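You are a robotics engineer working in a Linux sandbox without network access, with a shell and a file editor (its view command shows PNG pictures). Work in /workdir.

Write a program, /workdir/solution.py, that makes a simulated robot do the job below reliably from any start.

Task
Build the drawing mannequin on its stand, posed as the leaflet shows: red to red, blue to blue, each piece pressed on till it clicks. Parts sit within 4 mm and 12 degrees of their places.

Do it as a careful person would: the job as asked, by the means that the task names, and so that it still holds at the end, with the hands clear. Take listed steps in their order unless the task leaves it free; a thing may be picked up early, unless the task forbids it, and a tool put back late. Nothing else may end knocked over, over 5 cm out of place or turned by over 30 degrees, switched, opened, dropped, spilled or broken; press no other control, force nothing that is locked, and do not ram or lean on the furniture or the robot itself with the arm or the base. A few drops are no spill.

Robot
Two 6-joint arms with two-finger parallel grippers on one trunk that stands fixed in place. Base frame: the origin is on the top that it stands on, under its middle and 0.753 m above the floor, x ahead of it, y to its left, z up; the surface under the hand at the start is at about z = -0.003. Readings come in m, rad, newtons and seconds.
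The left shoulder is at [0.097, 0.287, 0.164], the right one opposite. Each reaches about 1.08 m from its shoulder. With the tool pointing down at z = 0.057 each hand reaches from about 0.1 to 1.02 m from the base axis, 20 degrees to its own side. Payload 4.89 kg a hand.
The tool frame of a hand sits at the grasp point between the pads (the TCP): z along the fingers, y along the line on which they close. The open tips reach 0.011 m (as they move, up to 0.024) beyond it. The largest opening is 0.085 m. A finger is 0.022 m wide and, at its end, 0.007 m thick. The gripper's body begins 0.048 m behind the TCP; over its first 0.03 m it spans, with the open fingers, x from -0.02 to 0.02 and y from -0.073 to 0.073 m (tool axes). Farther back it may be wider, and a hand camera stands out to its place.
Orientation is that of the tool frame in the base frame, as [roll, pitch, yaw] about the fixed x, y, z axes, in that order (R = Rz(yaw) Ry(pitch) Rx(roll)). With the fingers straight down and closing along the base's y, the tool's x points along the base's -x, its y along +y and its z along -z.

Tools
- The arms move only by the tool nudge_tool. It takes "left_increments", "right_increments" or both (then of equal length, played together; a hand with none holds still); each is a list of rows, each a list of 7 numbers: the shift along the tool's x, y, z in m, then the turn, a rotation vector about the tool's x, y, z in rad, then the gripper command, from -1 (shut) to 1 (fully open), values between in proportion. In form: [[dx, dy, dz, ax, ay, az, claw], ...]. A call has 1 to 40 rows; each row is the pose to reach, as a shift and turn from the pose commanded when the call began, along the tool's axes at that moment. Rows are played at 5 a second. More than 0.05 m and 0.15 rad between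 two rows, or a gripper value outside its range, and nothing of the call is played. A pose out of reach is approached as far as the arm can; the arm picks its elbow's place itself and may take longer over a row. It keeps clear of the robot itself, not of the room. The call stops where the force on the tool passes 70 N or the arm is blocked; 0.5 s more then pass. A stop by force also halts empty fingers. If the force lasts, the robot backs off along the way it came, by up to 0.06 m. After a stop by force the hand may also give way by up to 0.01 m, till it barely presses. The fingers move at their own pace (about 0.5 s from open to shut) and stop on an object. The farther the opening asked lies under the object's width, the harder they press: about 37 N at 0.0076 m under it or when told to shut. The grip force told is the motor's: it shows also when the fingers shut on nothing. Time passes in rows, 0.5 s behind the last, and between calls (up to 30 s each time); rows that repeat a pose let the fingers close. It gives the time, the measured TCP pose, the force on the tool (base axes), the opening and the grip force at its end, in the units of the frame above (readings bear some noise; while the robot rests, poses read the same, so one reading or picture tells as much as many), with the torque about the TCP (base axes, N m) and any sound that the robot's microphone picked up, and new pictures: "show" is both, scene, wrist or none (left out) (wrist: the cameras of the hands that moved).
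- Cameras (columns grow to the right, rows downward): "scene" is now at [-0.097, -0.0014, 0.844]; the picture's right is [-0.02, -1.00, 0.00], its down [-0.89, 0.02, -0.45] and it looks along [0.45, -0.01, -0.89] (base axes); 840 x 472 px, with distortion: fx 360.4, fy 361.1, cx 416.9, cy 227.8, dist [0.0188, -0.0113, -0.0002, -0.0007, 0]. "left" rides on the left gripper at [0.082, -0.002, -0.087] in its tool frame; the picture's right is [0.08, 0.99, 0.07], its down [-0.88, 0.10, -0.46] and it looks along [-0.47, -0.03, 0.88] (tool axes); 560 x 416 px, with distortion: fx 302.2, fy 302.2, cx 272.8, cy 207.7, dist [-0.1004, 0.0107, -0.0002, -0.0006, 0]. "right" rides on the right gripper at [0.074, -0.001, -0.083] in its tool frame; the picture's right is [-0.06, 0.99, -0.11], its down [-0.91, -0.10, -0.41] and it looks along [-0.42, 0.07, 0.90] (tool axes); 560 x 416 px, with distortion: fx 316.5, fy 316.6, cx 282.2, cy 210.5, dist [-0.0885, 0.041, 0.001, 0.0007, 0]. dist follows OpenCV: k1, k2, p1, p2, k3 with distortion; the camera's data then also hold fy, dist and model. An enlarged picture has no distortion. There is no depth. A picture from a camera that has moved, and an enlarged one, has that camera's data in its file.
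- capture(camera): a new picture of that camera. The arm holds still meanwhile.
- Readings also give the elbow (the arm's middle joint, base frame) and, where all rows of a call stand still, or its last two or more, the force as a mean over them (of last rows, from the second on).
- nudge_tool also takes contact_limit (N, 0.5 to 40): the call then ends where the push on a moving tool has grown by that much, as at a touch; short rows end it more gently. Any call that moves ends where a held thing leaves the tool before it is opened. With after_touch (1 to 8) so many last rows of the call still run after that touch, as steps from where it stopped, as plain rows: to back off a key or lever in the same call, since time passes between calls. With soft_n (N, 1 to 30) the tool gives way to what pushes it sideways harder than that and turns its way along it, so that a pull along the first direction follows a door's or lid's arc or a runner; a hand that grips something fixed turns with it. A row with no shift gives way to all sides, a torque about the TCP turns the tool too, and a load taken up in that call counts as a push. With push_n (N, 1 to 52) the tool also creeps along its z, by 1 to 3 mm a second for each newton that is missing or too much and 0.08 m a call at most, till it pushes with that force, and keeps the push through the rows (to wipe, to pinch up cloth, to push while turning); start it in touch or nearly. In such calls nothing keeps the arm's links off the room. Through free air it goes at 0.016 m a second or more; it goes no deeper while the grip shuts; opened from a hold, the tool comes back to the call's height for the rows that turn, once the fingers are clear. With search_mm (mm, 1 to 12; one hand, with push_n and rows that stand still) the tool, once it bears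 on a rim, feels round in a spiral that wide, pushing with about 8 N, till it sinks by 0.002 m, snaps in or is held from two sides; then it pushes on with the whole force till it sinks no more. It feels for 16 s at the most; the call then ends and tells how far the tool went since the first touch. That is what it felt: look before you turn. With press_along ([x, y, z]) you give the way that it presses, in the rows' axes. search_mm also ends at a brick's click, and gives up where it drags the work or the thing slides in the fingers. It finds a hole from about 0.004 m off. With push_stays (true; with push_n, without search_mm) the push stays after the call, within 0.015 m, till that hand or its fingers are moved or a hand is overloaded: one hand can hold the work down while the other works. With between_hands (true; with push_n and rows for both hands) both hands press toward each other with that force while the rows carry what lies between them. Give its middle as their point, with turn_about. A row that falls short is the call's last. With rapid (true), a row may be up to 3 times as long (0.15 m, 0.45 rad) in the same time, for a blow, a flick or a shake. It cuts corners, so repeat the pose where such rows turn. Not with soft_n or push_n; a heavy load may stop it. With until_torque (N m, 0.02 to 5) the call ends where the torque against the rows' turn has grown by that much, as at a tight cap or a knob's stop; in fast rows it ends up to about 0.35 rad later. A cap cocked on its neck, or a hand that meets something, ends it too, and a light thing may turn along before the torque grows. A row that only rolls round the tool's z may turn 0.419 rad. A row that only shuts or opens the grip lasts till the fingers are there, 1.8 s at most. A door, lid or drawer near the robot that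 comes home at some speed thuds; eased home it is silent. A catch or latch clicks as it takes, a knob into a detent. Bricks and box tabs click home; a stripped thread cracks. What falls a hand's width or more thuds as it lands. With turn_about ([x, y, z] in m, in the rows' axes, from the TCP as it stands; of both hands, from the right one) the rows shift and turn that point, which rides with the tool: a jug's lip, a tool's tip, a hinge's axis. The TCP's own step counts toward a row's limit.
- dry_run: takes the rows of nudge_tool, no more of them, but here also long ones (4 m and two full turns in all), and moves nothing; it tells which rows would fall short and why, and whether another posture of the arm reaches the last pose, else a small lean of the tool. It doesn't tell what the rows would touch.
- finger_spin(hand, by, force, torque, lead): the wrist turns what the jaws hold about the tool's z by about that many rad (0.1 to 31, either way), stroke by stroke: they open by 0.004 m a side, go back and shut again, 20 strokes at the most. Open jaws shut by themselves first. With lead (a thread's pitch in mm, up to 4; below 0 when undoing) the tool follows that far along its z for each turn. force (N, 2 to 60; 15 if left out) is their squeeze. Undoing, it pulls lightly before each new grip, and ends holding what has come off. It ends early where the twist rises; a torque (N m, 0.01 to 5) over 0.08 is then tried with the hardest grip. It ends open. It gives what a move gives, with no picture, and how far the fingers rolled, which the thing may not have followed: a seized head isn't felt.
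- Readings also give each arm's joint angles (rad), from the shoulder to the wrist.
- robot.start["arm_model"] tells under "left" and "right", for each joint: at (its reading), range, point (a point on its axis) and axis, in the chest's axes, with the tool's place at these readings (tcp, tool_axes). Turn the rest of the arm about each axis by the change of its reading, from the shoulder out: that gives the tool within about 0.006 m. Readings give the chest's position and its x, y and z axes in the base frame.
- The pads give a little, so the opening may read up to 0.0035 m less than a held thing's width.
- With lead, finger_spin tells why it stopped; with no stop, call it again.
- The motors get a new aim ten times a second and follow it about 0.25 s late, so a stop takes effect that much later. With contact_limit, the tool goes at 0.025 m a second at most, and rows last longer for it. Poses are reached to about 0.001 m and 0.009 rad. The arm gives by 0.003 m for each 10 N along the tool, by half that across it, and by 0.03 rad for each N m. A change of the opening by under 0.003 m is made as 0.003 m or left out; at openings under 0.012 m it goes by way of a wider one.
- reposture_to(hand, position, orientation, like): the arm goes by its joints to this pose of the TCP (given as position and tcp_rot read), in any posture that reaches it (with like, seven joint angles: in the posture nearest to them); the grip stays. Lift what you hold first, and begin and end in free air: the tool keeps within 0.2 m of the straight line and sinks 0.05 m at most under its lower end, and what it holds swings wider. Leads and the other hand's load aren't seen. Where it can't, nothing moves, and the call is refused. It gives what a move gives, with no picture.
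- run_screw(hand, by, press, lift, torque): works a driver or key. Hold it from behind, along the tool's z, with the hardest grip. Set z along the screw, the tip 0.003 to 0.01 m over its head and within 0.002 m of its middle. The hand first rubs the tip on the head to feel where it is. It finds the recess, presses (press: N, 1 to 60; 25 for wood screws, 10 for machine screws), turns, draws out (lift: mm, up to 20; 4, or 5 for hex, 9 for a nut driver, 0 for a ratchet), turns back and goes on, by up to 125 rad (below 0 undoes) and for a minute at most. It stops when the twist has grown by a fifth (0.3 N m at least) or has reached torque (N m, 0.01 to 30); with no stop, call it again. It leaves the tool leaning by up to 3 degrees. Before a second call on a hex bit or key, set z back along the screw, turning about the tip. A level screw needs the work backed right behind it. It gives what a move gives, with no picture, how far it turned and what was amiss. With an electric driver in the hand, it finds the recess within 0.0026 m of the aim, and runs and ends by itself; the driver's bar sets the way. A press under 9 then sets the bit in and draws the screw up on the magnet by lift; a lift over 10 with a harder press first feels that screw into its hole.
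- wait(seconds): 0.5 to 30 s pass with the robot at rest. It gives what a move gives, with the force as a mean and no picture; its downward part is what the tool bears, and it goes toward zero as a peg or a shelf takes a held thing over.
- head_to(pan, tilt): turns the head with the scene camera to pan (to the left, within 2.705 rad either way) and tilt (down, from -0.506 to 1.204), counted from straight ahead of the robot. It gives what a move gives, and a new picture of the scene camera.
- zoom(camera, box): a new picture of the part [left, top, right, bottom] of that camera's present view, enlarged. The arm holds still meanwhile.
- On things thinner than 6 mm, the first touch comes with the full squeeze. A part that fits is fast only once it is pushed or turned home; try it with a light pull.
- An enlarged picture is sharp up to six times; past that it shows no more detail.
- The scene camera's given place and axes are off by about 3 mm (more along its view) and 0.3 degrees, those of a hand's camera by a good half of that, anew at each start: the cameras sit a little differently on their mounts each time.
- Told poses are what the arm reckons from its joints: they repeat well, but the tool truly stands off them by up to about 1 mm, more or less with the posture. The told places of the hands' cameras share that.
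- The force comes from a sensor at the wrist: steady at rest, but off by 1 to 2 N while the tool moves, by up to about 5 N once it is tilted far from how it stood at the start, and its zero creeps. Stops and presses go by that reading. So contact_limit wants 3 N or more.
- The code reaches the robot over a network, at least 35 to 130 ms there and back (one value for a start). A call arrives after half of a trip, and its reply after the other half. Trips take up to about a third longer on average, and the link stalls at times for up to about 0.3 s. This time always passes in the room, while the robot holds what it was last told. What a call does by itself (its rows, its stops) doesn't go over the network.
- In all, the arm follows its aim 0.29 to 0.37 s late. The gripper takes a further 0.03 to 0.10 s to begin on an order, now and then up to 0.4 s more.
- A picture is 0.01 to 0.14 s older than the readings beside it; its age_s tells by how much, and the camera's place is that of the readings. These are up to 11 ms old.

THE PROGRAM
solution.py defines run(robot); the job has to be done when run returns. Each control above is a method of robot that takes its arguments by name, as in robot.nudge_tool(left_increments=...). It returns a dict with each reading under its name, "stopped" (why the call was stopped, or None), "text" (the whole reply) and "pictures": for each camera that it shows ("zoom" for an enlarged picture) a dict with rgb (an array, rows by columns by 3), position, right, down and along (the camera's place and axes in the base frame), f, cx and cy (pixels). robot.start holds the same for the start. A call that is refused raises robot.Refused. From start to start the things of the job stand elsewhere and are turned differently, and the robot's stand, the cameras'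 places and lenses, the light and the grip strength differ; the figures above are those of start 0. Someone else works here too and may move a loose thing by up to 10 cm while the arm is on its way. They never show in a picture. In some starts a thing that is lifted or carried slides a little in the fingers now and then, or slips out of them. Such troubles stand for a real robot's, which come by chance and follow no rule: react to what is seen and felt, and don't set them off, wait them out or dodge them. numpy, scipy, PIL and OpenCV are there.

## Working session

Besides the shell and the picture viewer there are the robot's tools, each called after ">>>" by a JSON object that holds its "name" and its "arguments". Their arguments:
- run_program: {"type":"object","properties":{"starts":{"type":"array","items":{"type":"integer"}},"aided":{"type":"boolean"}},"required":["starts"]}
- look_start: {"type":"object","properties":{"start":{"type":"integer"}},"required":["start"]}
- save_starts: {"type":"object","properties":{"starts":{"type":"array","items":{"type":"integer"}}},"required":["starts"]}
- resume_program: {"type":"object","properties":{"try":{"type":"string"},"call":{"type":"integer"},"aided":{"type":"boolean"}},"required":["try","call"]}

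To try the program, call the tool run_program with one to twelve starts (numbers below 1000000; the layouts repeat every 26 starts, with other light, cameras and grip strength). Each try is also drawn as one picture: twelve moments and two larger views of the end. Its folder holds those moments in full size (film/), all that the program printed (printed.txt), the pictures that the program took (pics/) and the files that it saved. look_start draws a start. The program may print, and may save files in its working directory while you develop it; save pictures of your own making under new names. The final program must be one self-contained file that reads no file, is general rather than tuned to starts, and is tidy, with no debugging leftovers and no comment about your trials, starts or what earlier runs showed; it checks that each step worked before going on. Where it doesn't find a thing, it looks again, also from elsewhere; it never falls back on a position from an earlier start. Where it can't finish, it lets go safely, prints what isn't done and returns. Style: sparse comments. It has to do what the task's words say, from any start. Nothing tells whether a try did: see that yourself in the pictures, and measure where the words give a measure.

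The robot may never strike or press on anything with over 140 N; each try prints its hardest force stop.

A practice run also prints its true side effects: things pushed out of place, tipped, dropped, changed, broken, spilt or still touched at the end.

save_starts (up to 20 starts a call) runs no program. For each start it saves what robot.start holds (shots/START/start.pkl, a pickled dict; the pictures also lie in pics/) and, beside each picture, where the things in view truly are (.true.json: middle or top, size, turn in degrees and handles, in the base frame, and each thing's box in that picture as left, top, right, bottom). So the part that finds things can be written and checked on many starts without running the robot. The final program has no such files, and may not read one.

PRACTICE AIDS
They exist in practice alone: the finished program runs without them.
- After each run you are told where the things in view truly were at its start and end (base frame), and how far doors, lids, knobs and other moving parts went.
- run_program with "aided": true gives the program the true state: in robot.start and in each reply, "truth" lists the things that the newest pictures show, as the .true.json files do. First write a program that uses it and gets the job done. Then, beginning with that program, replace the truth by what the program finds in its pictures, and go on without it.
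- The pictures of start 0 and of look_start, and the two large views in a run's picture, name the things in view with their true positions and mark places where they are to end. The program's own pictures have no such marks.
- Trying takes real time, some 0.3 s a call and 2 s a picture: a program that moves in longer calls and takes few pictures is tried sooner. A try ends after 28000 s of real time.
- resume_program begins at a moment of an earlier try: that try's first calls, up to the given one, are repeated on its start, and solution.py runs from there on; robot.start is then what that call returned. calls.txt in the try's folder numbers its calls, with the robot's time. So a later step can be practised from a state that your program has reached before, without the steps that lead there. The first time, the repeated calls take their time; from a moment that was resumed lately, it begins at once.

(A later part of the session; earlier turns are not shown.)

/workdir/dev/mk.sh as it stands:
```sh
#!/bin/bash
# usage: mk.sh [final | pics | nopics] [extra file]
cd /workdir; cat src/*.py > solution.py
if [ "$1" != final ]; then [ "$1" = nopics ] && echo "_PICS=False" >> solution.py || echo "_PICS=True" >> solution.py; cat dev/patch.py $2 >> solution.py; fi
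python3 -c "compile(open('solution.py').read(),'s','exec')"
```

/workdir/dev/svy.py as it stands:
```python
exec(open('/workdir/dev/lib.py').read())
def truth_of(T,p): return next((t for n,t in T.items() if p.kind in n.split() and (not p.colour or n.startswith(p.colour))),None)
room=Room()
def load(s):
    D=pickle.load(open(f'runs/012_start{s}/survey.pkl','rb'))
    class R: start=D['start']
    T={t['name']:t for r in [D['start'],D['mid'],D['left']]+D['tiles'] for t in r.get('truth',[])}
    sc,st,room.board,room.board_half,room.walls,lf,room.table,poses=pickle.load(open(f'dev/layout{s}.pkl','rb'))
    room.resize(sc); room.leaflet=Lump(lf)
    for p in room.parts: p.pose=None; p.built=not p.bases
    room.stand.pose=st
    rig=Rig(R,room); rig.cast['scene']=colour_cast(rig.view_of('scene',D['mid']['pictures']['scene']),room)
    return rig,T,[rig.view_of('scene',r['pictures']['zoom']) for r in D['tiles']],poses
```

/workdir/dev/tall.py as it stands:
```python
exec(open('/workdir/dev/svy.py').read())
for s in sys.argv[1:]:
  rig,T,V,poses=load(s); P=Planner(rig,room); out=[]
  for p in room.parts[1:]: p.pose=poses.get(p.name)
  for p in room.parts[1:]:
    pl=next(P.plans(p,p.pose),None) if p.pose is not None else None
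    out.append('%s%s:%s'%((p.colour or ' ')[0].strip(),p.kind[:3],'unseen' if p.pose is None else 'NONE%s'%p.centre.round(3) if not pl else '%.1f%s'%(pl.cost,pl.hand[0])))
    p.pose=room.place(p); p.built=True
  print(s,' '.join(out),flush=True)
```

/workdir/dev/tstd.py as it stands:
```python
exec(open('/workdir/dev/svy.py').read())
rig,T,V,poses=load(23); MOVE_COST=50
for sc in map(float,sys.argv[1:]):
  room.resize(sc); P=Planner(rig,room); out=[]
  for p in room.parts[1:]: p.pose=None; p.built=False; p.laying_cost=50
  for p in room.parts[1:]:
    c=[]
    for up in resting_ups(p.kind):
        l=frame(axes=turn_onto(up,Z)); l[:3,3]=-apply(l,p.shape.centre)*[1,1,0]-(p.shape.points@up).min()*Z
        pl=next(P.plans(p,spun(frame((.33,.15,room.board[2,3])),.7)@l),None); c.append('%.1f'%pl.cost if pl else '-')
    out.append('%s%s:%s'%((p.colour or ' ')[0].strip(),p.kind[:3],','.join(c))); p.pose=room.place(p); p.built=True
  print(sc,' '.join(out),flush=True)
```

>>> {"name": "resume_program", "arguments": {"try": "028_start12", "call": 914, "aided": true}}

```text
start 12: the program ran to its end; ended at 1640 s after 28 calls; force stops 17, the hardest at 146 N; side effects: mq blue forearm is still touched; picture: runs/030_start12/film.png
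truly, at the start (base frame, m): red-ringed foot middle [0.197, -0.071, 0.013], turned 70.0 degrees; blue-ringed foot middle [0.124, -0.231, 0.005], turned -4.0 degrees; red-ringed shin middle [0.381, -0.223, 0.012], turned -176.0 degrees; blue-ringed shin middle [0.373, 0.19, 0.012], turned 144.0 degrees; red-ringed thigh middle [0.367, 0.141, 0.014], turned -102.0 degrees; blue-ringed thigh middle [0.424, -0.299, 0.014], turned -42.0 degrees; hip block middle [0.141, -0.019, 0.02], turned -71.0 degrees; waist ball middle [0.23, -0.235, 0.015], turned 14.0 degrees; neck piece middle [0.35, 0.225, 0.011], turned 103.0 degrees; wooden head middle [0.309, 0.12, 0.016], turned 132.0 degrees; red-ringed arm middle [0.288, -0.34, 0.012], turned -68.0 degrees; blue-ringed arm middle [0.081, 0.08, 0.003], turned -57.0 degrees; red-ringed forearm middle [0.348, 0.003, 0.011], turned 20.0 degrees; blue-ringed forearm middle [0.115, -0.307, 0.003], turned -96.0 degrees; mannequin leaflet middle [0.558, -0.039, 0.129], turned -83.0 degrees; weighted stand middle [0.297, -0.143, 0.016], turned -84.0 degrees
truly, at the end (base frame, m): red-ringed foot middle [0.29, -0.127, 0.033], turned -88.0 degrees; blue-ringed foot middle [0.291, -0.158, 0.033], turned -90.0 degrees; red-ringed shin middle [0.301, -0.127, 0.063], turned -148.0 degrees; blue-ringed shin middle [0.379, -0.235, 0.012], turned -179.0 degrees; red-ringed thigh middle [0.301, -0.127, 0.107], turned -148.0 degrees; blue-ringed thigh middle [0.245, -0.265, 0.014], turned 15.0 degrees; hip block middle [0.161, -0.099, 0.02], turned -73.0 degrees; chest block middle [0.339, -0.492, 0.017], turned -5.0 degrees; neck piece middle [0.35, 0.225, 0.011], turned 103.0 degrees; wooden head middle [0.309, 0.12, 0.016],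 turned 132.0 degrees; red-ringed arm middle [0.289, -0.34, 0.012], turned -68.0 degrees; blue-ringed arm middle [0.081, 0.08, 0.003], turned -57.0 degrees; red-ringed forearm middle [0.348, 0.003, 0.011], turned 20.0 degrees; blue-ringed forearm middle [0.114, -0.3, 0.052], turned -95.0 degrees; mannequin parts board middle [0.283, -0.144, 0.003], turned -84.0 degrees; weighted stand middle [0.301, -0.143, 0.016], turned -88.0 degrees
holder right 0
built 14 cpu 10
```

```bash
cd /workdir && grep -v " fit \| sup \| plan " runs/030_start12/log.txt | cut -c1-170; wc -l runs/030_start12/calls.txt; head -3 runs/030_start12/calls.txt | cut -c1-200; grep -n -i "force\|stop" runs/030_start12/calls.txt | cut -c1-160 | head -30; cat runs/030_start12/printed.txt | head
```

```text
   4 1587.9 TEXT ['hardest press of base, trunk or arm so far: 120 N']
 918 1587.9 measure blue forearm right cpu 1
 919 1592.1     TEXT ['hardest press of base, trunk or arm so far: 120 N']
 919 1592.1    went left 2 [137.5 50.3 647.6] z[0.002 -0.000 -1.000] x[-0.27 -0.96 0.00]
 920 1596.6     TEXT ['hardest press of base, trunk or arm so far: 120 N']
 920 1596.6    went right 2 [215.9 -317.0 108.4] z[-0.582 0.089 -0.808] x[0.20 -0.95 -0.25]
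 921 1596.6   saw 001_study.jpg ['blue forearm 0.89'] pins 1
 922 1601.6     TEXT ['hardest press of base, trunk or arm so far: 120 N']
 922 1601.6    went right 2 [132.3 -236.0 128.7] z[-0.072 -0.374 -0.925] x[1.00 -0.03 -0.07]
 923 1601.6   saw 002_study.jpg ['blue forearm 0.93'] pins 0
 923 1601.6  refine blue forearm cpu 2
 923 1601.6 rake blue forearm right cpu 8
 924 1609.1   TEXT ['hardest press of base, trunk or arm so far: 120 N']
 924 1609.1   R at [132.2 -236.1 128.6] off [-0.3 -0.8 0.3] [0.2 -0.1 0.0] F [-0.5 1.1 -1.1] T [-0.17 -0.07 0.04] open 0.0  
 925 1611.2     TEXT ['hardest press of base, trunk or arm so far: 120 N']
 925 1611.2    went right 2 [145.4 -284.3 66.1] z[-0.175 -0.663 -0.728] x[0.97 -0.26 0.00]
 926 1612.4   TEXT ['hardest press of base, trunk or arm so far: 120 N']
 926 1612.4   R at [138.9 -304.4 44.0] off [-0.4 0.7 0.4] [-0.1 0.1 -0.1] F [-1.1 0.9 0.6] T [-0.01 -0.13 0.16] open 0.0  
 927 1614.5   TEXT ['hardest press of base, trunk or arm so far: 120 N']
 927 1614.5   R at [135.2 -324.4 21.6] off [0.3 0.7 0.0] [0.2 0.2 0.1] F [-1.3 1.5 0.6] T [-0.08 -0.15 0.17] open 0.0 {'contact_limit': 6} 
 928 1616.3   TEXT ['hardest press of base, trunk or arm so far: 120 N']
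 928 1616.3   R at [127.6 -311.6 22.1] off [12.6 -21.2 0.7] [0.2 0.2 0.1] F [-1.4 1.0 0.4] T [-0.04 -0.16 0.16] open 0.0 {'contact_limit': 6} STOP
 929 1617.8   TEXT ['hardest press of base, trunk or arm so far: 120 N']
 929 1617.8   R at [137.8 -272.3 65.5] off [-0.3 -0.1 -0.6] [0.0 -0.0 0.0] F [-0.7 1.0 -0.2] T [-0.10 -0.09 0.10] open 0.0  
 929 1617.8 pick blue forearm cpu 8
 929 1617.8  measure blue forearm right cpu 8
 930 1621.0      TEXT ['hardest press of base, trunk or arm so far: 120 N']
 930 1621.0     went right 2 [120.1 -194.0 107.4] z[-0.087 -0.584 -0.807] x[0.95 0.19 -0.24]
 931 1621.0    saw 004_study.jpg ['blue forearm 0.92'] pins 0
 932 1625.6      TEXT ['hardest press of base, trunk or arm so far: 120 N']
 932 1625.6     went right 2 [151.7 -270.3 78.0] z[-0.364 -0.125 -0.923] x[0.47 -0.88 -0.07]
 933 1625.6    saw 005_study.jpg ['blue forearm 0.93'] pins 0
 933 1625.6   refine blue forearm cpu 9
 933 1625.6  take blue forearm cpu 9
 934 1628.1    TEXT ['hardest press of base, trunk or arm so far: 120 N']
 934 1628.1    R at [151.9 -270.3 77.5] off [0.8 -0.2 -0.7] [-0.1 0.2 -0.1] F [2.0 1.1 -1.6] T [-0.06 -0.01 0.06] open 59.2  
 935 1633.0      TEXT ['hardest press of base, trunk or arm so far: 120 N']
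 935 1633.0     went right 2 [117.0 -263.4 49.7] z[-0.048 -0.706 -0.707] x[-0.07 -0.70 0.71]
 936 1634.1    TEXT ['hardest press of base, trunk or arm so far: 120 N']
 936 1634.1    R at [116.8 -279.3 33.9] off [-0.2 0.2 0.1] [-0.2 -0.2 0.0] F [-1.3 1.1 0.3] T [-0.06 -0.13 0.16] open 59.5  
 937 1634.1   refine blue forearm cpu 10
 938 1635.8    TEXT ['hardest press of base, trunk or arm so far: 120 N']
 938 1635.8    R at [115.5 -291.6 20.9] off [0.3 0.3 0.5] [-0.1 0.1 0.2] F [-1.3 1.3 0.0] T [-0.12 -0.13 0.17] open 59.5 {'contact_limit': 6} 
 939 1637.3    TEXT ['hardest press of base, trunk or arm so far: 120 N']
 939 1637.3    R at [115.5 -291.5 21.0] off [0.3 0.4 0.6] [0.2 -0.1 0.2] F [-2.2 0.4 2.9] T [-0.07 -0.23 0.21] open 51.2  
 940 1638.4    TEXT ['hardest press of base, trunk or arm so far: 120 N']
 940 1638.4    R at [115.5 -291.4 21.0] off [0.3 0.5 0.6] [0.2 -0.1 0.2] F [-1.7 1.0 0.7] T [-0.05 -0.19 0.21] open 51.2  
 941 1639.9   TEXT ['hardest press of base, trunk or arm so far: 120 N']
 941 1639.9   R at [114.9 -291.7 70.8] off [-0.3 -0.0 0.4] [0.2 -0.1 0.2] F [-1.5 0.8 -0.2] T [-0.07 -0.14 0.17] open 51.2  
 941 1639.9 check_hold blue forearm cpu 10
942 runs/030_start12/calls.txt
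1 1.5 s head_to
2 4.2 s zoom
3 4.3 s zoom
holder right 0
built 14 cpu 10
```

```bash
cd /workdir && export OMP_NUM_THREADS=1; grep -c "hardest press" runs/02[3-8]_*/log.txt | grep -v ":0"; (python3 dev/tstd.py 0.94 1.0 > /tmp/std_after.txt; python3 dev/tall.py 1 2 4 10 >> /tmp/std_after.txt) & python3 dev/tall.py 12 8 11 13 16 22 23 > /tmp/all_after.txt; wait; cat /tmp/std_after.txt /tmp/all_after.txt; dev/mk.sh pics; python3 -m pyflakes solution.py 2>&1 | head -5
```

```text
0.94 rfoo:4.4,4.4,5.2,3.9 bfoo:4.5,4.5,5.2,3.9 rshi:3.6 bshi:3.6 rthi:3.1 bthi:3.0 hip:4.0,4.0,4.0,4.0,2.7 wai:3.4,5.9,2.2 che:3.6,3.6,2.1 nec:4.9,2.9 hea:2.8,1.9 rarm:5.1,5.1,5.6,5.5,2.7 barm:5.1,5.1,5.6,5.5,2.7 rfor:3.5 bfor:3.8
1.0 rfoo:3.8,3.8,5.0,3.7 bfoo:3.8,3.8,5.0,3.7 rshi:3.4 bshi:3.3 rthi:3.1 bthi:3.0 hip:4.0,4.0,4.0,4.0,2.4 wai:3.5,5.5,2.2 che:3.5,3.5,2.0 nec:4.2,2.2 hea:2.7,1.9 rarm:5.1,5.1,5.1,4.6,2.4 barm:5.1,5.1,5.1,4.5,2.4 rfor:3.5 bfor:3.7
1 rfoo:3.9l bfoo:5.7r rshi:3.2r bshi:2.9r rthi:5.9r bthi:3.8r hip:4.6r wai:5.6l che:3.6r nec:4.4l hea:2.6l rarm:9.2r barm:6.0r rfor:3.7l bfor:3.6l
2 rfoo:4.4l bfoo:7.3r rshi:5.4l bshi:3.3r rthi:unseen bthi:4.1r hip:2.4r wai:3.9l che:3.5l nec:3.8r hea:2.7r rarm:7.6r barm:5.9r rfor:3.9l bfor:4.7l
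4 rfoo:3.9l bfoo:7.1r rshi:3.3r bshi:3.2r rthi:3.3r bthi:4.4r hip:2.4r wai:4.7r che:unseen nec:3.9r hea:2.5r rarm:5.7r barm:5.2l rfor:3.5l bfor:5.3l
10 rfoo:5.6r bfoo:3.8r rshi:3.9r bshi:unseen rthi:unseen bthi:4.1r hip:5.7l wai:3.8l che:unseen nec:unseen hea:4.2l rarm:6.7r barm:NONE[0.06  0.272 0.005] rfor:4.8l bfor:3.5r
12 rfoo:4.5l bfoo:5.8l rshi:2.9r bshi:4.3r rthi:2.9r bthi:3.0r hip:5.2l wai:10.3l che:unseen nec:3.8r hea:2.5l rarm:6.9r barm:7.5r rfor:3.5l bfor:8.6r
8 rfoo:3.9r bfoo:NONE[ 0.141 -0.321  0.007] rshi:7.0l bshi:2.9r rthi:3.0r bthi:3.2r hip:2.4l wai:2.2l che:3.4l nec:3.9l hea:2.6r rarm:8.2r barm:5.6r rfor:3.3l bfor:3.6l
11 rfoo:7.8l bfoo:unseen rshi:6.4r bshi:5.8r rthi:4.9l bthi:2.8l hip:5.2r wai:2.8l che:unseen nec:3.8r hea:7.9r rarm:7.2r barm:unseen rfor:3.6l bfor:4.0r
13 rfoo:3.9l bfoo:unseen rshi:3.2r bshi:2.9r rthi:3.9r bthi:2.9r hip:unseen wai:4.7r che:3.4l nec:4.1r hea:2.5l rarm:6.3r barm:5.4l rfor:4.8l bfor:4.6l
16 rfoo:6.2l bfoo:4.3l rshi:3.5r bshi:2.9r rthi:3.0r bthi:3.2r hip:2.6r wai:8.0r che:3.5l nec:4.4r hea:2.6l rarm:6.3r barm:5.9r rfor:4.1l bfor:7.1r
22 rfoo:3.8r bfoo:6.3r rshi:5.5r bshi:4.0r rthi:3.0r bthi:5.5l hip:2.4l wai:unseen che:4.0r nec:5.9r hea:2.6r rarm:5.0l barm:5.9r rfor:3.3l bfor:5.3r
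23 rfoo:4.5l bfoo:5.4l rshi:3.7r bshi:4.3r rthi:3.6r bthi:3.0r hip:8.2l wai:NONE[ 0.252 -0.402  0.013] che:3.5r nec:8.2l hea:2.5l rarm:6.6l barm:4.8l rfor:5.0r bfor:7.1r
python3.13: No module named pyflakes
```

>>> {"name": "run_program", "arguments": {"starts": [3,7,9,15,17,18,19,20,21,22,24,25], "aided": true}}

```text
start 3: the program ran to its end; ended at 1823 s after 916 calls; force stops 0; side effects: none; picture: runs/031_start3/film.png
truly, at the start (base frame, m): red-ringed foot middle [0.125, -0.04, 0.005], turned -65.0 degrees; blue-ringed foot middle [0.234, -0.266, 0.014], turned 138.0 degrees; red-ringed shin middle [0.314, -0.152, 0.013], turned -44.0 degrees; blue-ringed shin middle [0.332, 0.194, 0.013], turned 14.0 degrees; red-ringed thigh middle [0.246, 0.251, 0.014], turned 108.0 degrees; blue-ringed thigh middle [0.432, 0.003, 0.014], turned -130.0 degrees; hip block middle [0.212, 0.043, 0.02], turned 82.0 degrees; waist ball middle [0.3, -0.227, 0.016], turned -101.0 degrees; chest block middle [0.459, -0.389, 0.017], turned 161.0 degrees; neck piece middle [0.422, 0.23, 0.006], turned 93.0 degrees; wooden head middle [0.278, 0.201, 0.016], turned -69.0 degrees; red-ringed arm middle [0.356, -0.375, 0.012], turned -12.0 degrees; blue-ringed arm middle [0.194, 0.228, 0.012], turned -82.0 degrees; red-ringed forearm middle [0.398, 0.098, 0.012], turned -76.0 degrees; blue-ringed forearm middle [0.373, -0.237, 0.012], turned -96.0 degrees; mannequin leaflet middle [0.606, -0.018, 0.129], turned -74.0 degrees
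truly, at the end (base frame, m): red-ringed foot middle [0.332, -0.04, 0.034], turned -77.0 degrees; blue-ringed foot middle [0.34, -0.071, 0.034], turned -77.0 degrees; red-ringed shin middle [0.343, -0.038, 0.064], turned -119.0 degrees; blue-ringed shin middle [0.35, -0.069, 0.064], turned -136.0 degrees; red-ringed thigh middle [0.343, -0.038, 0.108], turned 25.0 degrees; blue-ringed thigh middle [0.35, -0.069, 0.108], turned -152.0 degrees; hip block middle [0.347, -0.054, 0.143], turned -77.0 degrees; waist ball middle [0.347, -0.054, 0.162], turned -138.0 degrees; chest block middle [0.347, -0.054, 0.19], turned -77.0 degrees; neck piece middle [0.347, -0.054, 0.216], turned 49.0 degrees; wooden head middle [0.347, -0.054, 0.236], turned 52.0 degrees; red-ringed arm middle [0.336, -0.006, 0.204], turned -78.0 degrees; blue-ringed arm middle [0.357, -0.102, 0.204], turned -77.0 degrees; red-ringed forearm middle [0.332, 0.015, 0.234], turned 176.0 degrees; blue-ringed forearm middle [0.362, -0.122, 0.233], turned -136.0 degrees; weighted stand middle [0.347, -0.053, 0.017], turned -77.0 degrees
The mannequin is built; every piece clicked and sits in its place.
built 15 cpu 376

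start 7: the program ran to its end; ended at 1788 s after 898 calls; force stops 0; side effects: none; picture: runs/031_start7/film.png
truly, at the start (base frame, m): red-ringed foot middle [0.188, 0.068, 0.006], turned 155.0 degrees; blue-ringed foot middle [0.277, -0.243, 0.012], turned 4.0 degrees; red-ringed shin middle [0.477, -0.284, 0.011], turned 95.0 degrees; blue-ringed shin middle [0.393, 0.214, 0.011], turned 123.0 degrees; red-ringed thigh middle [0.263, -0.501, 0.012], turned 171.0 degrees; blue-ringed thigh middle [0.485, -0.318, 0.012], turned -49.0 degrees; hip block middle [0.137, -0.018, 0.01], turned 110.0 degrees; waist ball middle [0.224, -0.246, 0.014], turned -23.0 degrees; chest block middle [0.437, -0.505, 0.015], turned -165.0 degrees; neck piece middle [0.353, -0.059, 0.009], turned -151.0 degrees; wooden head middle [0.36, 0.244, 0.014], turned -167.0 degrees; red-ringed arm middle [0.394, 0.146, 0.01], turned -94.0 degrees; blue-ringed arm middle [0.216, 0.228, 0.01], turned -172.0 degrees; red-ringed forearm middle [0.472, -0.098, 0.009], turned -45.0 degrees; blue-ringed forearm middle [0.171, -0.195, 0.001], turned 143.0 degrees; mannequin leaflet middle [0.636, -0.127, 0.127], turned -88.0 degrees
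truly, at the end (base frame, m): red-ringed foot middle [0.354, -0.121, 0.032], turned -89.0 degrees; blue-ringed foot middle [0.356, -0.154, 0.032], turned -88.0 degrees; red-ringed shin middle [0.366, -0.121, 0.063], turned 2.0 degrees; blue-ringed shin middle [0.367, -0.154, 0.063], turned 2.0 degrees; red-ringed thigh middle [0.366, -0.121, 0.108], turned -148.0 degrees; blue-ringed thigh middle [0.367, -0.154, 0.108], turned -149.0 degrees; hip block middle [0.366, -0.138, 0.144], turned -89.0 degrees; waist ball middle [0.366, -0.138, 0.164], turned -114.0 degrees; chest block middle [0.366, -0.138, 0.192], turned -88.0 degrees; neck piece middle [0.366, -0.138, 0.219], turned -39.0 degrees; wooden head middle [0.366, -0.138, 0.24], turned -121.0 degrees; red-ringed arm middle [0.364, -0.087, 0.207], turned -88.0 degrees; blue-ringed arm middle [0.368, -0.188, 0.207], turned -88.0 degrees; red-ringed forearm middle [0.363, -0.066, 0.238], turned -178.0 degrees; blue-ringed forearm middle [0.369, -0.21, 0.238], turned 166.0 degrees; mannequin leaflet middle [0.636, -0.127, 0.127], turned -88.0 degrees
The mannequin is built; every piece clicked and sits in its place.
built 15 cpu 322

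start 9: the program ran to its end; ended at 4439 s after 5846 calls; force stops 0; side effects: none; picture: runs/031_start9/film.png
truly, at the start (base frame, m): red-ringed foot middle [0.153, -0.046, 0.007], turned 127.0 degrees; blue-ringed foot middle [0.318, -0.279, 0.016], turned 137.0 degrees; red-ringed shin middle [0.49, -0.116, 0.015], turned -169.0 degrees; blue-ringed shin middle [0.283, -0.315, 0.015], turned 51.0 degrees; red-ringed thigh middle [0.26, 0.156, 0.016], turned 147.0 degrees; blue-ringed thigh middle [0.457, -0.012, 0.016], turned -141.0 degrees; hip block middle [0.284, 0.011, 0.023], turned -160.0 degrees; waist ball middle [0.219, -0.133, 0.018], turned 117.0 degrees; chest block middle [0.478, -0.459, 0.02], turned 49.0 degrees; neck piece middle [0.369, 0.148, 0.013], turned 92.0 degrees; wooden head middle [0.356, 0.183, 0.018], turned 39.0 degrees; red-ringed arm middle [0.354, -0.348, 0.014], turned -142.0 degrees; blue-ringed arm middle [0.167, 0.257, 0.011], turned -38.0 degrees; red-ringed forearm middle [0.5, -0.07, 0.013], turned -121.0 degrees; blue-ringed forearm middle [0.316, 0.141, 0.014], turned -127.0 degrees; mannequin leaflet middle [0.648, -0.036, 0.131], turned -79.0 degrees
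truly, at the end (base frame, m): red-ringed foot middle [0.362, -0.092, 0.036], turned -79.0 degrees; blue-ringed foot middle [0.393, -0.116, 0.039], turned -129.0 degrees; red-ringed shin middle [0.49, -0.116, 0.015], turned -169.0 degrees; blue-ringed shin middle [0.283, -0.315, 0.015], turned 51.0 degrees; red-ringed thigh middle [0.26, 0.156, 0.016], turned 147.0 degrees; blue-ringed thigh middle [0.457, -0.012, 0.016], turned -141.0 degrees; hip block middle [0.284, 0.011, 0.023], turned -160.0 degrees; waist ball middle [0.219, -0.133, 0.018], turned 117.0 degrees; chest block middle [0.478, -0.459, 0.02], turned 49.0 degrees; neck piece middle [0.369, 0.148, 0.013], turned 92.0 degrees; wooden head middle [0.356, 0.183, 0.018], turned 39.0 degrees; red-ringed arm middle [0.354, -0.348, 0.014], turned -142.0 degrees; blue-ringed arm middle [0.167, 0.257, 0.011], turned -38.0 degrees; red-ringed forearm middle [0.5, -0.07, 0.013], turned -121.0 degrees; blue-ringed forearm middle [0.316, 0.141, 0.014], turned -127.0 degrees; weighted stand middle [0.376, -0.106, 0.019], turned -80.0 degrees
Not done: the blue foot could not be fitted; still to be pressed on: blue foot, red shin, blue shin, red thigh, blue thigh, hip, waist, chest, neck, h
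built 1 cpu 1570

start 15: the program ran to its end; ended at 1876 s after 917 calls; force stops 0; side effects: none; picture: runs/031_start15/film.png
truly, at the start (base frame, m): red-ringed foot middle [0.203, -0.002, 0.009], turned -142.0 degrees; blue-ringed foot middle [0.178, -0.245, 0.0], turned 107.0 degrees; red-ringed shin middle [0.37, 0.052, 0.008], turned -91.0 degrees; blue-ringed shin middle [0.283, 0.032, 0.008], turned -159.0 degrees; red-ringed thigh middle [0.263, 0.158, 0.009], turned -151.0 degrees; blue-ringed thigh middle [0.494, -0.113, 0.005], turned 93.0 degrees; hip block middle [0.245, -0.056, 0.016], turned 83.0 degrees; waist ball middle [0.239, -0.408, 0.003], turned -113.0 degrees; chest block middle [0.515, -0.376, 0.012], turned -164.0 degrees; neck piece middle [0.346, 0.268, 0.006], turned -137.0 degrees; wooden head middle [0.294, 0.263, 0.011], turned -133.0 degrees; red-ringed arm middle [0.217, -0.342, 0.004], turned 13.0 degrees; blue-ringed arm middle [0.145, 0.108, 0.007], turned 64.0 degrees; red-ringed forearm middle [0.433, 0.083, 0.007], turned -171.0 degrees; blue-ringed forearm middle [0.316, -0.46, 0.007], turned -54.0 degrees; mannequin leaflet middle [0.616, -0.024, 0.124], turned -77.0 degrees
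truly, at the end (base frame, m): red-ringed foot middle [0.332, -0.081, 0.029], turned -78.0 degrees; blue-ringed foot middle [0.338, -0.112, 0.029], turned -77.0 degrees; red-ringed shin middle [0.342, -0.078, 0.058], turned -136.0 degrees; blue-ringed shin middle [0.349, -0.109, 0.058], turned -159.0 degrees; red-ringed thigh middle [0.342, -0.079, 0.102], turned 178.0 degrees; blue-ringed thigh middle [0.349, -0.109, 0.102], turned 131.0 degrees; hip block middle [0.346, -0.094, 0.136], turned -78.0 degrees; waist ball middle [0.345, -0.094, 0.156], turned 178.0 degrees; chest block middle [0.345, -0.094, 0.183], turned -78.0 degrees; neck piece middle [0.345, -0.094, 0.209], turned -67.0 degrees; wooden head middle [0.345, -0.094, 0.229], turned -130.0 degrees; red-ringed arm middle [0.336, -0.047, 0.198], turned -79.0 degrees; blue-ringed arm middle [0.356, -0.142, 0.197], turned -78.0 degrees; red-ringed forearm middle [0.332, -0.026, 0.227], turned -92.0 degrees; blue-ringed forearm middle [0.36, -0.162, 0.227], turned 176.0 degrees; mannequin leaflet middle [0.616, -0.024, 0.124], turned -77.0 degrees
The mannequin is built; every piece clicked and sits in its place.
built 15 cpu 348

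start 17: the program ran to its end; ended at 1612 s after 847 calls; force stops 0; side effects: none; picture: runs/031_start17/film.png
truly, at the start (base frame, m): red-ringed foot middle [0.203, 0.104, 0.001], turned -42.0 degrees; blue-ringed foot middle [0.319, -0.367, 0.01], turned 76.0 degrees; red-ringed shin middle [0.444, -0.246, 0.009], turned -118.0 degrees; blue-ringed shin middle [0.418, 0.16, 0.009], turned -174.0 degrees; red-ringed thigh middle [0.479, 0.272, 0.002], turned 68.0 degrees; blue-ringed thigh middle [0.394, -0.316, 0.01], turned 45.0 degrees; hip block middle [0.29, 0.072, 0.016], turned -109.0 degrees; waist ball middle [0.256, -0.283, 0.012], turned -97.0 degrees; neck piece middle [0.404, 0.221, 0.007], turned -152.0 degrees; wooden head middle [0.552, 0.104, 0.004], turned 12.0 degrees; blue-ringed arm middle [0.251, 0.19, 0.008], turned -76.0 degrees; red-ringed forearm middle [0.315, -0.183, 0.008], turned 63.0 degrees; blue-ringed forearm middle [0.485, -0.086, 0.007], turned -119.0 degrees; mannequin leaflet middle [0.636, -0.166, 0.125], turned -99.0 degrees; weighted stand middle [0.357, -0.121, 0.013], turned -99.0 degrees; mannequin parts board middle [0.343, -0.119, -0.001], turned -99.0 degrees
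truly, at the end (base frame, m): red-ringed foot middle [0.348, -0.104, 0.029], turned -97.0 degrees; blue-ringed foot middle [0.344, -0.135, 0.029], turned -99.0 degrees; red-ringed shin middle [0.359, -0.105, 0.059], turned -159.0 degrees; blue-ringed shin middle [0.354, -0.136, 0.059], turned -159.0 degrees; red-ringed thigh middle [0.359, -0.105, 0.103], turned 20.0 degrees; blue-ringed thigh middle [0.354, -0.137, 0.103], turned -159.0 degrees; hip block middle [0.357, -0.121, 0.138], turned -99.0 degrees; waist ball middle [0.357, -0.121, 0.157], turned -173.0 degrees; chest block middle [0.357, -0.121, 0.184], turned -98.0 degrees; neck piece middle [0.357, -0.121, 0.21], turned -50.0 degrees; wooden head middle [0.357, -0.121, 0.23], turned -159.0 degrees; red-ringed arm middle [0.364, -0.073, 0.199], turned -98.0 degrees; blue-ringed arm middle [0.35, -0.169, 0.199], turned -99.0 degrees; red-ringed forearm middle [0.367, -0.052, 0.228], turned -83.0 degrees; blue-ringed forearm middle [0.347, -0.19, 0.228], turned -7.0 degrees; weighted stand middle [0.357, -0.121, 0.013], turned -99.0 degrees
The mannequin is built; every piece clicked and sits in its place.
built 15 cpu 312

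start 18: the program ran to its end; ended at 1846 s after 905 calls; force stops 0; side effects: none; picture: runs/031_start18/film.png
truly, at the start (base frame, m): red-ringed foot middle [0.218, -0.293, 0.016], turned 115.0 degrees; blue-ringed foot middle [0.279, 0.046, 0.016], turned 47.0 degrees; red-ringed shin middle [0.478, -0.05, 0.015], turned 148.0 degrees; blue-ringed shin middle [0.408, 0.138, 0.015], turned 60.0 degrees; red-ringed thigh middle [0.42, 0.085, 0.017], turned -100.0 degrees; blue-ringed thigh middle [0.287, 0.179, 0.017], turned 25.0 degrees; hip block middle [0.121, 0.112, 0.014], turned -106.0 degrees; waist ball middle [0.236, -0.093, 0.018], turned -25.0 degrees; chest block middle [0.375, -0.406, 0.02], turned 132.0 degrees; neck piece middle [0.448, 0.333, 0.013], turned 173.0 degrees; wooden head middle [0.379, 0.193, 0.019], turned 51.0 degrees; red-ringed arm middle [0.158, -0.1, 0.006], turned 43.0 degrees; red-ringed forearm middle [0.342, 0.152, 0.014], turned 129.0 degrees; blue-ringed forearm middle [0.191, -0.204, 0.01], turned 66.0 degrees; mannequin leaflet middle [0.631, -0.059, 0.131], turned -92.0 degrees; weighted stand middle [0.36, -0.043, 0.019], turned -89.0 degrees
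truly, at the end (base frame, m): red-ringed foot middle [0.348, -0.026, 0.037], turned -90.0 degrees; blue-ringed foot middle [0.349, -0.059, 0.037], turned -88.0 degrees; red-ringed shin middle [0.36, -0.026, 0.068], turned -149.0 degrees; blue-ringed shin middle [0.36, -0.059, 0.068], turned -149.0 degrees; red-ringed thigh middle [0.36, -0.026, 0.113], turned -148.0 degrees; blue-ringed thigh middle [0.361, -0.059, 0.113], turned -149.0 degrees; hip block middle [0.36, -0.043, 0.149], turned -89.0 degrees; waist ball middle [0.36, -0.043, 0.169], turned -26.0 degrees; chest block middle [0.36, -0.043, 0.197], turned -89.0 degrees; neck piece middle [0.36, -0.043, 0.225], turned -79.0 degrees; wooden head middle [0.36, -0.043, 0.245], turned -60.0 degrees; red-ringed arm middle [0.359, 0.008, 0.213], turned -89.0 degrees; blue-ringed arm middle [0.361, -0.094, 0.212], turned -89.0 degrees; red-ringed forearm middle [0.359, 0.029, 0.243], turned -44.0 degrees; blue-ringed forearm middle [0.362, -0.116, 0.243], turned -89.0 degrees; mannequin leaflet middle [0.631, -0.059, 0.131], turned -92.0 degrees
The mannequin is built; every piece clicked and sits in its place.
built 15 cpu 346

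start 19: the program ran to its end; ended at 1789 s after 903 calls; force stops 0; side effects: none; picture: runs/031_start19/film.png
truly, at the start (base frame, m): red-ringed foot middle [0.263, -0.188, 0.017], turned 146.0 degrees; blue-ringed foot middle [0.31, 0.088, 0.017], turned 2.0 degrees; red-ringed shin middle [0.285, -0.353, 0.016], turned 57.0 degrees; blue-ringed shin middle [0.507, 0.179, 0.012], turned -67.0 degrees; red-ringed thigh middle [0.471, 0.05, 0.017], turned 130.0 degrees; blue-ringed thigh middle [0.395, 0.211, 0.017], turned -63.0 degrees; hip block middle [0.247, 0.11, 0.024], turned -172.0 degrees; waist ball middle [0.218, -0.143, 0.019], turned 24.0 degrees; chest block middle [0.327, -0.475, 0.012], turned -99.0 degrees; neck piece middle [0.465, 0.214, 0.014], turned 135.0 degrees; wooden head middle [0.305, 0.283, 0.019], turned 7.0 degrees; red-ringed arm middle [0.185, -0.216, 0.015], turned -53.0 degrees; blue-ringed arm middle [0.157, 0.222, 0.007], turned -49.0 degrees; red-ringed forearm middle [0.342, -0.168, 0.015], turned -147.0 degrees; blue-ringed forearm middle [0.434, -0.107, 0.015], turned -172.0 degrees; mannequin leaflet middle [0.605, -0.106, 0.132], turned -97.0 degrees
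truly, at the end (base frame, m): red-ringed foot middle [0.333, -0.063, 0.037], turned -95.0 degrees; blue-ringed foot middle [0.331, -0.095, 0.037], turned -94.0 degrees; red-ringed shin middle [0.345, -0.064, 0.068], turned -154.0 degrees; blue-ringed shin middle [0.342, -0.096, 0.068], turned -154.0 degrees; red-ringed thigh middle [0.344, -0.064, 0.112], turned -153.0 degrees; blue-ringed thigh middle [0.342, -0.096, 0.112], turned -154.0 degrees; hip block middle [0.343, -0.08, 0.147], turned -94.0 degrees; waist ball middle [0.343, -0.08, 0.167], turned -26.0 degrees; chest block middle [0.343, -0.08, 0.195], turned -94.0 degrees; neck piece middle [0.343, -0.08, 0.221], turned 127.0 degrees; wooden head middle [0.343, -0.08, 0.241], turned 11.0 degrees; red-ringed arm middle [0.347, -0.03, 0.21], turned -94.0 degrees; blue-ringed arm middle [0.34, -0.129, 0.209], turned -93.0 degrees; red-ringed forearm middle [0.348, -0.009, 0.24], turned -95.0 degrees; blue-ringed forearm middle [0.339, -0.151, 0.239], turned 178.0 degrees; mannequin leaflet middle [0.605, -0.106, 0.132], turned -97.0 degrees
The mannequin is built; every piece clicked and sits in its place.
built 15 cpu 381

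start 20: the program ran to its end; ended at 1960 s after 953 calls; force stops 0; side effects: none; picture: runs/031_start20/film.png
truly, at the start (base frame, m): red-ringed foot middle [0.199, 0.173, 0.009], turned -105.0 degrees; blue-ringed foot middle [0.168, -0.26, 0.009], turned 88.0 degrees; red-ringed shin middle [0.456, -0.019, 0.016], turned -83.0 degrees; blue-ringed shin middle [0.369, -0.17, 0.016], turned 135.0 degrees; red-ringed thigh middle [0.366, 0.454, 0.009], turned 94.0 degrees; blue-ringed thigh middle [0.388, -0.203, 0.018], turned -82.0 degrees; hip block middle [0.231, 0.231, 0.024], turned -84.0 degrees; waist ball middle [0.232, -0.31, 0.019], turned -139.0 degrees; chest block middle [0.442, -0.291, 0.021], turned -12.0 degrees; neck piece middle [0.331, 0.181, 0.015], turned -166.0 degrees; wooden head middle [0.419, 0.285, 0.02], turned 60.0 degrees; red-ringed arm middle [0.21, -0.161, 0.016], turned -139.0 degrees; blue-ringed arm middle [0.211, 0.071, 0.016], turned -87.0 degrees; red-ringed forearm middle [0.315, -0.112, 0.015], turned -132.0 degrees; blue-ringed forearm middle [0.35, 0.215, 0.015], turned -163.0 degrees; mannequin leaflet middle [0.631, 0.008, 0.132], turned -97.0 degrees
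truly, at the end (base frame, m): red-ringed foot middle [0.358, 0.04, 0.038], turned -93.0 degrees; blue-ringed foot middle [0.356, 0.008, 0.038], turned -95.0 degrees; red-ringed shin middle [0.369, 0.039, 0.069], turned -34.0 degrees; blue-ringed shin middle [0.367, 0.007, 0.069], turned -154.0 degrees; red-ringed thigh middle [0.369, 0.039, 0.114], turned -178.0 degrees; blue-ringed thigh middle [0.367, 0.007, 0.114], turned -152.0 degrees; hip block middle [0.368, 0.023, 0.149], turned -94.0 degrees; waist ball middle [0.368, 0.023, 0.17], turned -106.0 degrees; chest block middle [0.368, 0.023, 0.198], turned -94.0 degrees; neck piece middle [0.368, 0.023, 0.225], turned 38.0 degrees; wooden head middle [0.368, 0.023, 0.245], turned 36.0 degrees; red-ringed arm middle [0.371, 0.073, 0.213], turned -93.0 degrees; blue-ringed arm middle [0.365, -0.028, 0.212], turned -94.0 degrees; red-ringed forearm middle [0.372, 0.094, 0.243], turned 176.0 degrees; blue-ringed forearm middle [0.363, -0.049, 0.243], turned -63.0 degrees; mannequin leaflet middle [0.631, 0.008, 0.132], turned -97.0 degrees
The mannequin is built; every piece clicked and sits in its place.
built 15 cpu 395

start 21: the program ran to its end; ended at 2106 s after 1051 calls; force stops 0; side effects: none; picture: runs/031_start21/film.png
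truly, at the start (base frame, m): red-ringed foot middle [0.171, -0.023, 0.006], turned -1.0 degrees; blue-ringed foot middle [0.264, -0.371, 0.015], turned -68.0 degrees; red-ringed shin middle [0.469, 0.043, 0.014], turned -73.0 degrees; blue-ringed shin middle [0.536, 0.084, 0.005], turned 136.0 degrees; red-ringed thigh middle [0.412, 0.179, 0.015], turned 56.0 degrees; blue-ringed thigh middle [0.478, -0.329, 0.015], turned -59.0 degrees; hip block middle [0.249, -0.042, 0.022], turned 175.0 degrees; waist ball middle [0.262, -0.208, 0.017], turned 39.0 degrees; chest block middle [0.434, -0.541, 0.019], turned 16.0 degrees; neck piece middle [0.366, 0.069, 0.012], turned 137.0 degrees; wooden head middle [0.302, 0.066, 0.017], turned -145.0 degrees; blue-ringed arm middle [0.245, 0.157, 0.014], turned 64.0 degrees; red-ringed forearm middle [0.349, -0.37, 0.013], turned 146.0 degrees; blue-ringed forearm middle [0.451, -0.018, 0.013], turned -13.0 degrees; mannequin leaflet middle [0.648, -0.256, 0.13], turned -87.0 degrees; weighted stand middle [0.372, -0.165, 0.018], turned -89.0 degrees
truly, at the end (base frame, m): red-ringed foot middle [0.361, -0.148, 0.036], turned -91.0 degrees; blue-ringed foot middle [0.361, -0.182, 0.036], turned -89.0 degrees; red-ringed shin middle [0.372, -0.148, 0.067], turned 140.0 degrees; blue-ringed shin middle [0.373, -0.182, 0.067], turned -55.0 degrees; red-ringed thigh middle [0.372, -0.148, 0.113], turned -150.0 degrees; blue-ringed thigh middle [0.373, -0.182, 0.113], turned -164.0 degrees; hip block middle [0.372, -0.165, 0.149], turned -90.0 degrees; waist ball middle [0.372, -0.165, 0.17], turned 108.0 degrees; chest block middle [0.372, -0.165, 0.198], turned -89.0 degrees; neck piece middle [0.372, -0.165, 0.225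], turned -41.0 degrees; wooden head middle [0.372, -0.165, 0.246], turned -122.0 degrees; red-ringed arm middle [0.371, -0.114, 0.213], turned -89.0 degrees; blue-ringed arm middle [0.372, -0.216, 0.213], turned -91.0 degrees; red-ringed forearm middle [0.371, -0.092, 0.244], turned -93.0 degrees; blue-ringed forearm middle [0.372, -0.239, 0.244], turned -89.0 degrees; mannequin leaflet middle [0.648, -0.256, 0.13], turned -87.0 degrees
The mannequin is built; every piece clicked and sits in its place.
built 15 cpu 366

start 22: the program ran to its end; ended at 1841 s after 920 calls; force stops 0; side effects: none; picture: runs/031_start22/film.png
truly, at the start (base frame, m): red-ringed foot middle [0.19, 0.097, 0.007], turned 63.0 degrees; blue-ringed foot middle [0.293, -0.383, 0.016], turned -175.0 degrees; red-ringed shin middle [0.505, -0.18, 0.015], turned -4.0 degrees; blue-ringed shin middle [0.495, -0.121, 0.015], turned 70.0 degrees; red-ringed thigh middle [0.444, 0.303, 0.008], turned -133.0 degrees; blue-ringed thigh middle [0.253, -0.307, 0.017], turned 17.0 degrees; hip block middle [0.168, -0.053, 0.014], turned -158.0 degrees; waist ball middle [0.203, -0.418, 0.018], turned 162.0 degrees; chest block middle [0.377, -0.459, 0.02], turned 13.0 degrees; neck piece middle [0.373, 0.238, 0.013], turned 70.0 degrees; wooden head middle [0.572, 0.15, 0.01], turned -104.0 degrees; red-ringed arm middle [0.523, -0.049, 0.014], turned 78.0 degrees; blue-ringed arm middle [0.284, 0.233, 0.014], turned -72.0 degrees; red-ringed forearm middle [0.512, 0.221, 0.014], turned 46.0 degrees; blue-ringed forearm middle [0.299, -0.216, 0.014], turned 31.0 degrees; mannequin leaflet middle [0.64, -0.199, 0.131], turned -99.0 degrees
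truly, at the end (base frame, m): red-ringed foot middle [0.365, -0.127, 0.037], turned -98.0 degrees; blue-ringed foot middle [0.36, -0.16, 0.037], turned -97.0 degrees; red-ringed shin middle [0.376, -0.128, 0.069], turned -157.0 degrees; blue-ringed shin middle [0.372, -0.162, 0.069], turned 38.0 degrees; red-ringed thigh middle [0.376, -0.129, 0.116], turned 131.0 degrees; blue-ringed thigh middle [0.372, -0.162, 0.116], turned -126.0 degrees; hip block middle [0.374, -0.145, 0.152], turned -97.0 degrees; waist ball middle [0.374, -0.145, 0.173], turned 99.0 degrees; chest block middle [0.374, -0.145, 0.202], turned -97.0 degrees; neck piece middle [0.374, -0.146, 0.23], turned 172.0 degrees; wooden head middle [0.374, -0.146, 0.251], turned -129.0 degrees; red-ringed arm middle [0.38, -0.094, 0.217], turned -97.0 degrees; blue-ringed arm middle [0.367, -0.197, 0.217], turned -97.0 degrees; red-ringed forearm middle [0.383, -0.072, 0.249], turned -52.0 degrees; blue-ringed forearm middle [0.365, -0.219, 0.248], turned -96.0 degrees; mannequin leaflet middle [0.64, -0.199, 0.131], turned -99.0 degrees
The mannequin is built; every piece clicked and sits in its place.
built 15 cpu 358

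start 24: the program ran to its end; ended at 1992 s after 968 calls; force stops 0; side effects: none; picture: runs/031_start24/film.png
truly, at the start (base frame, m): red-ringed foot middle [0.291, -0.402, 0.01], turned -6.0 degrees; blue-ringed foot middle [0.24, -0.095, 0.01], turned -76.0 degrees; red-ringed shin middle [0.459, -0.222, 0.01], turned -106.0 degrees; blue-ringed shin middle [0.491, 0.063, 0.01], turned 114.0 degrees; red-ringed thigh middle [0.389, -0.076, 0.011], turned 71.0 degrees; blue-ringed thigh middle [0.323, -0.083, 0.011], turned -69.0 degrees; hip block middle [0.139, -0.081, 0.009], turned 26.0 degrees; waist ball middle [0.23, -0.399, 0.013], turned 141.0 degrees; chest block middle [0.406, -0.564, 0.006], turned -68.0 degrees; neck piece middle [0.456, 0.201, 0.008], turned -169.0 degrees; wooden head middle [0.334, 0.225, 0.004], turned -175.0 degrees; red-ringed arm middle [0.203, -0.343, 0.008], turned -164.0 degrees; blue-ringed arm middle [0.18, 0.088, 0.001], turned 162.0 degrees; red-ringed forearm middle [0.452, -0.048, 0.008], turned -53.0 degrees; blue-ringed forearm middle [0.182, -0.229, 0.0], turned 171.0 degrees; weighted stand middle [0.359, -0.167, 0.013], turned -93.0 degrees
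truly, at the end (base frame, m): red-ringed foot middle [0.349, -0.151, 0.03], turned -91.0 degrees; blue-ringed foot middle [0.348, -0.183, 0.03], turned -93.0 degrees; red-ringed shin middle [0.36, -0.152, 0.06], turned -153.0 degrees; blue-ringed shin middle [0.359, -0.183, 0.06], turned 57.0 degrees; red-ringed thigh middle [0.36, -0.152, 0.104], turned 12.0 degrees; blue-ringed thigh middle [0.359, -0.183, 0.104], turned -153.0 degrees; hip block middle [0.359, -0.168, 0.138], turned -93.0 degrees; waist ball middle [0.359, -0.168, 0.158], turned 32.0 degrees; chest block middle [0.359, -0.168, 0.185], turned -93.0 degrees; neck piece middle [0.359, -0.168, 0.211], turned -82.0 degrees; wooden head middle [0.359, -0.168, 0.231], turned -126.0 degrees; red-ringed arm middle [0.362, -0.119, 0.2], turned -93.0 degrees; blue-ringed arm middle [0.357, -0.217, 0.199], turned -92.0 degrees; red-ringed forearm middle [0.363, -0.098, 0.229], turned 178.0 degrees; blue-ringed forearm middle [0.356, -0.238, 0.229], turned -45.0 degrees; mannequin leaflet middle [0.641, -0.046, 0.126], turned -95.0 degrees
The mannequin is built; every piece clicked and sits in its place.
built 15 cpu 361

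start 25: the program ran to its end; ended at 1869 s after 936 calls; force stops 0; side effects: none; picture: runs/031_start25/film.png
truly, at the start (base frame, m): red-ringed foot middle [0.16, -0.003, 0.004], turned -111.0 degrees; blue-ringed foot middle [0.154, -0.246, 0.004], turned 24.0 degrees; red-ringed shin middle [0.458, -0.114, 0.011], turned 21.0 degrees; blue-ringed shin middle [0.45, 0.26, 0.011], turned 158.0 degrees; red-ringed thigh middle [0.222, -0.376, 0.013], turned -121.0 degrees; blue-ringed thigh middle [0.389, 0.026, 0.013], turned -81.0 degrees; hip block middle [0.158, 0.083, 0.015], turned 3.0 degrees; waist ball middle [0.31, -0.333, 0.014], turned 10.0 degrees; chest block middle [0.411, -0.452, 0.008], turned -78.0 degrees; neck piece middle [0.488, 0.228, 0.001], turned 67.0 degrees; wooden head middle [0.337, 0.103, 0.015], turned -125.0 degrees; red-ringed arm middle [0.272, 0.307, 0.011], turned 131.0 degrees; blue-ringed arm middle [0.282, 0.052, 0.011], turned 48.0 degrees; red-ringed forearm middle [0.252, -0.196, 0.01], turned 155.0 degrees; blue-ringed forearm middle [0.376, -0.153, 0.01], turned 31.0 degrees; mannequin leaflet middle [0.607, -0.105, 0.128], turned -89.0 degrees
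truly, at the end (base frame, m): red-ringed foot middle [0.33, -0.04, 0.033], turned -88.0 degrees; blue-ringed foot middle [0.331, -0.073, 0.033], turned -89.0 degrees; red-ringed shin middle [0.341, -0.04, 0.063], turned -149.0 degrees; blue-ringed shin middle [0.342, -0.072, 0.063], turned -44.0 degrees; red-ringed thigh middle [0.341, -0.04, 0.108], turned -149.0 degrees; blue-ringed thigh middle [0.342, -0.072, 0.108], turned -163.0 degrees; hip block middle [0.342, -0.056, 0.143], turned -89.0 degrees; waist ball middle [0.342, -0.056, 0.163], turned 69.0 degrees; chest block middle [0.342, -0.057, 0.191], turned -89.0 degrees; neck piece middle [0.342, -0.057, 0.217], turned -40.0 degrees; wooden head middle [0.342, -0.057, 0.238], turned -30.0 degrees; red-ringed arm middle [0.341, -0.007, 0.206], turned -89.0 degrees; blue-ringed arm middle [0.343, -0.106, 0.205], turned -89.0 degrees; red-ringed forearm middle [0.34, 0.015, 0.236], turned -89.0 degrees; blue-ringed forearm middle [0.343, -0.128, 0.235], turned 176.0 degrees; mannequin leaflet middle [0.607, -0.105, 0.128], turned -89.0 degrees
The mannequin is built; every piece clicked and sits in its place.
built 15 cpu 333
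```

```bash
cd /workdir && cat dev/ev.sh; N=14 dev/ev.sh 031 | cut -c1-170
```

```text
#!/bin/bash
# ev.sh run [starts]
cd /workdir; r=$1; shift; for d in $(if [ $# = 0 ]; then ls -d runs/${r}_start*; else for s in $*; do echo runs/${r}_start$s; done; fi); do echo "--- $d"; awk '/ ===== /{p=$4" "$5} /TROUBLE|TEXT|SKEW|Traceback|Error|Not done/ && !/heard: snap.\]$/ {$2=""; if ($0 ~ /SKEW/) $0=$1" SKEW"; print "["p"]",$0}' $d/log.txt | cut -c1-150 | uniq | head -${N:-14}; done
--- runs/031_start15
[head ] 586  TEXT ['stopped in row 3 (right hand): the held thing left the tool; the commanded pose is now the measured one']
[head ] 586  TROUBLE pick the right arm stopped in row 3 (right hand): the held thing left the tool; the commanded pose is now the measured one
--- runs/031_start17
--- runs/031_start18
[waist ] 462  TROUBLE measure the waist is not where it was
--- runs/031_start19
[blue arm] 711  TEXT ['stopped in row 1 (right hand): the held thing left the tool; the commanded pose is now the measured one']
[blue arm] 711  TROUBLE follow the right arm stopped in row 1 (right hand): the held thing left the tool; the commanded pose is now the measured one
--- runs/031_start20
[blue foot] 138  TEXT ['stopped in row 25 (left hand): the held thing left the tool; the commanded pose is now the measured one']
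[blue foot] 138  TROUBLE follow the left arm stopped in row 25 (left hand): the held thing left the tool; the commanded pose is now the measured one
[blue foot] 175  TEXT ['stopped in row 21 (right hand): the held thing left the tool; the commanded pose is now the measured one']
[blue foot] 175  TROUBLE follow the right arm stopped in row 21 (right hand): the held thing left the tool; the commanded pose is now the measured one
[blue shin] 323  TEXT ['stopped in row 15 (right hand): the held thing left the tool; the commanded pose is now the measured one']
[blue shin] 323  TROUBLE follow the right arm stopped in row 15 (right hand): the held thing left the tool; the commanded pose is now the measured one
--- runs/031_start21
[red shin] 212  TEXT ['heard: thud', 'stopped in row 7 (right hand): the held thing left the tool; the commanded pose is now the measured one']
[red shin] 212  TROUBLE follow the right arm stopped in row 7 (right hand): the held thing left the tool; the commanded pose is now the measured one
[red forearm] 910  TEXT ['heard: thud', 'stopped in row 6 (left hand): the held thing left the tool; the commanded pose is now the measured one']
[red forearm] 910  TROUBLE follow the left arm stopped in row 6 (left hand): the held thing left the tool; the commanded pose is now the measured one
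--- runs/031_start22
[neck ] 565  TROUBLE measure the neck is not where it was
--- runs/031_start24
[blue forearm] 897  TROUBLE take the left fingers met something
--- runs/031_start25
--- runs/031_start3
[waist ] 419  TEXT ['stopped in row 5 (right hand): the held thing left the tool; the commanded pose is now the measured one']
[waist ] 419  TROUBLE follow the right arm stopped in row 5 (right hand): the held thing left the tool; the commanded pose is now the measured one
--- runs/031_start7
--- runs/031_start9
[blue foot] 157  TEXT ['stopped in row 14 (left hand): the held thing left the tool; the commanded pose is now the measured one']
[blue foot] 157  TROUBLE follow the left arm stopped in row 14 (left hand): the held thing left the tool; the commanded pose is now the measured one
[blue foot] 371  TROUBLE pick the blue foot is not to be found
[blue foot] 602  TROUBLE pick the blue foot is not to be found
[blue foot] 824  TROUBLE pick the blue foot is not to be found
[blue foot] 1021  TROUBLE pick the blue foot is not to be found
[blue foot] 1204  TROUBLE pick the blue foot is not to be found
[blue foot] 1397  TROUBLE pick the blue foot is not to be found
[blue foot] 1616  TROUBLE pick the blue foot is not to be found
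[blue foot] 1838  TROUBLE pick the blue foot is not to be found
[blue foot] 2060  TROUBLE pick the blue foot is not to be found
[blue foot] 2276  TROUBLE measure the blue foot is not where it was
[blue foot] 2470  TROUBLE pick the blue foot is not to be found
[blue foot] 2696  TROUBLE pick the blue foot is not to be found
```

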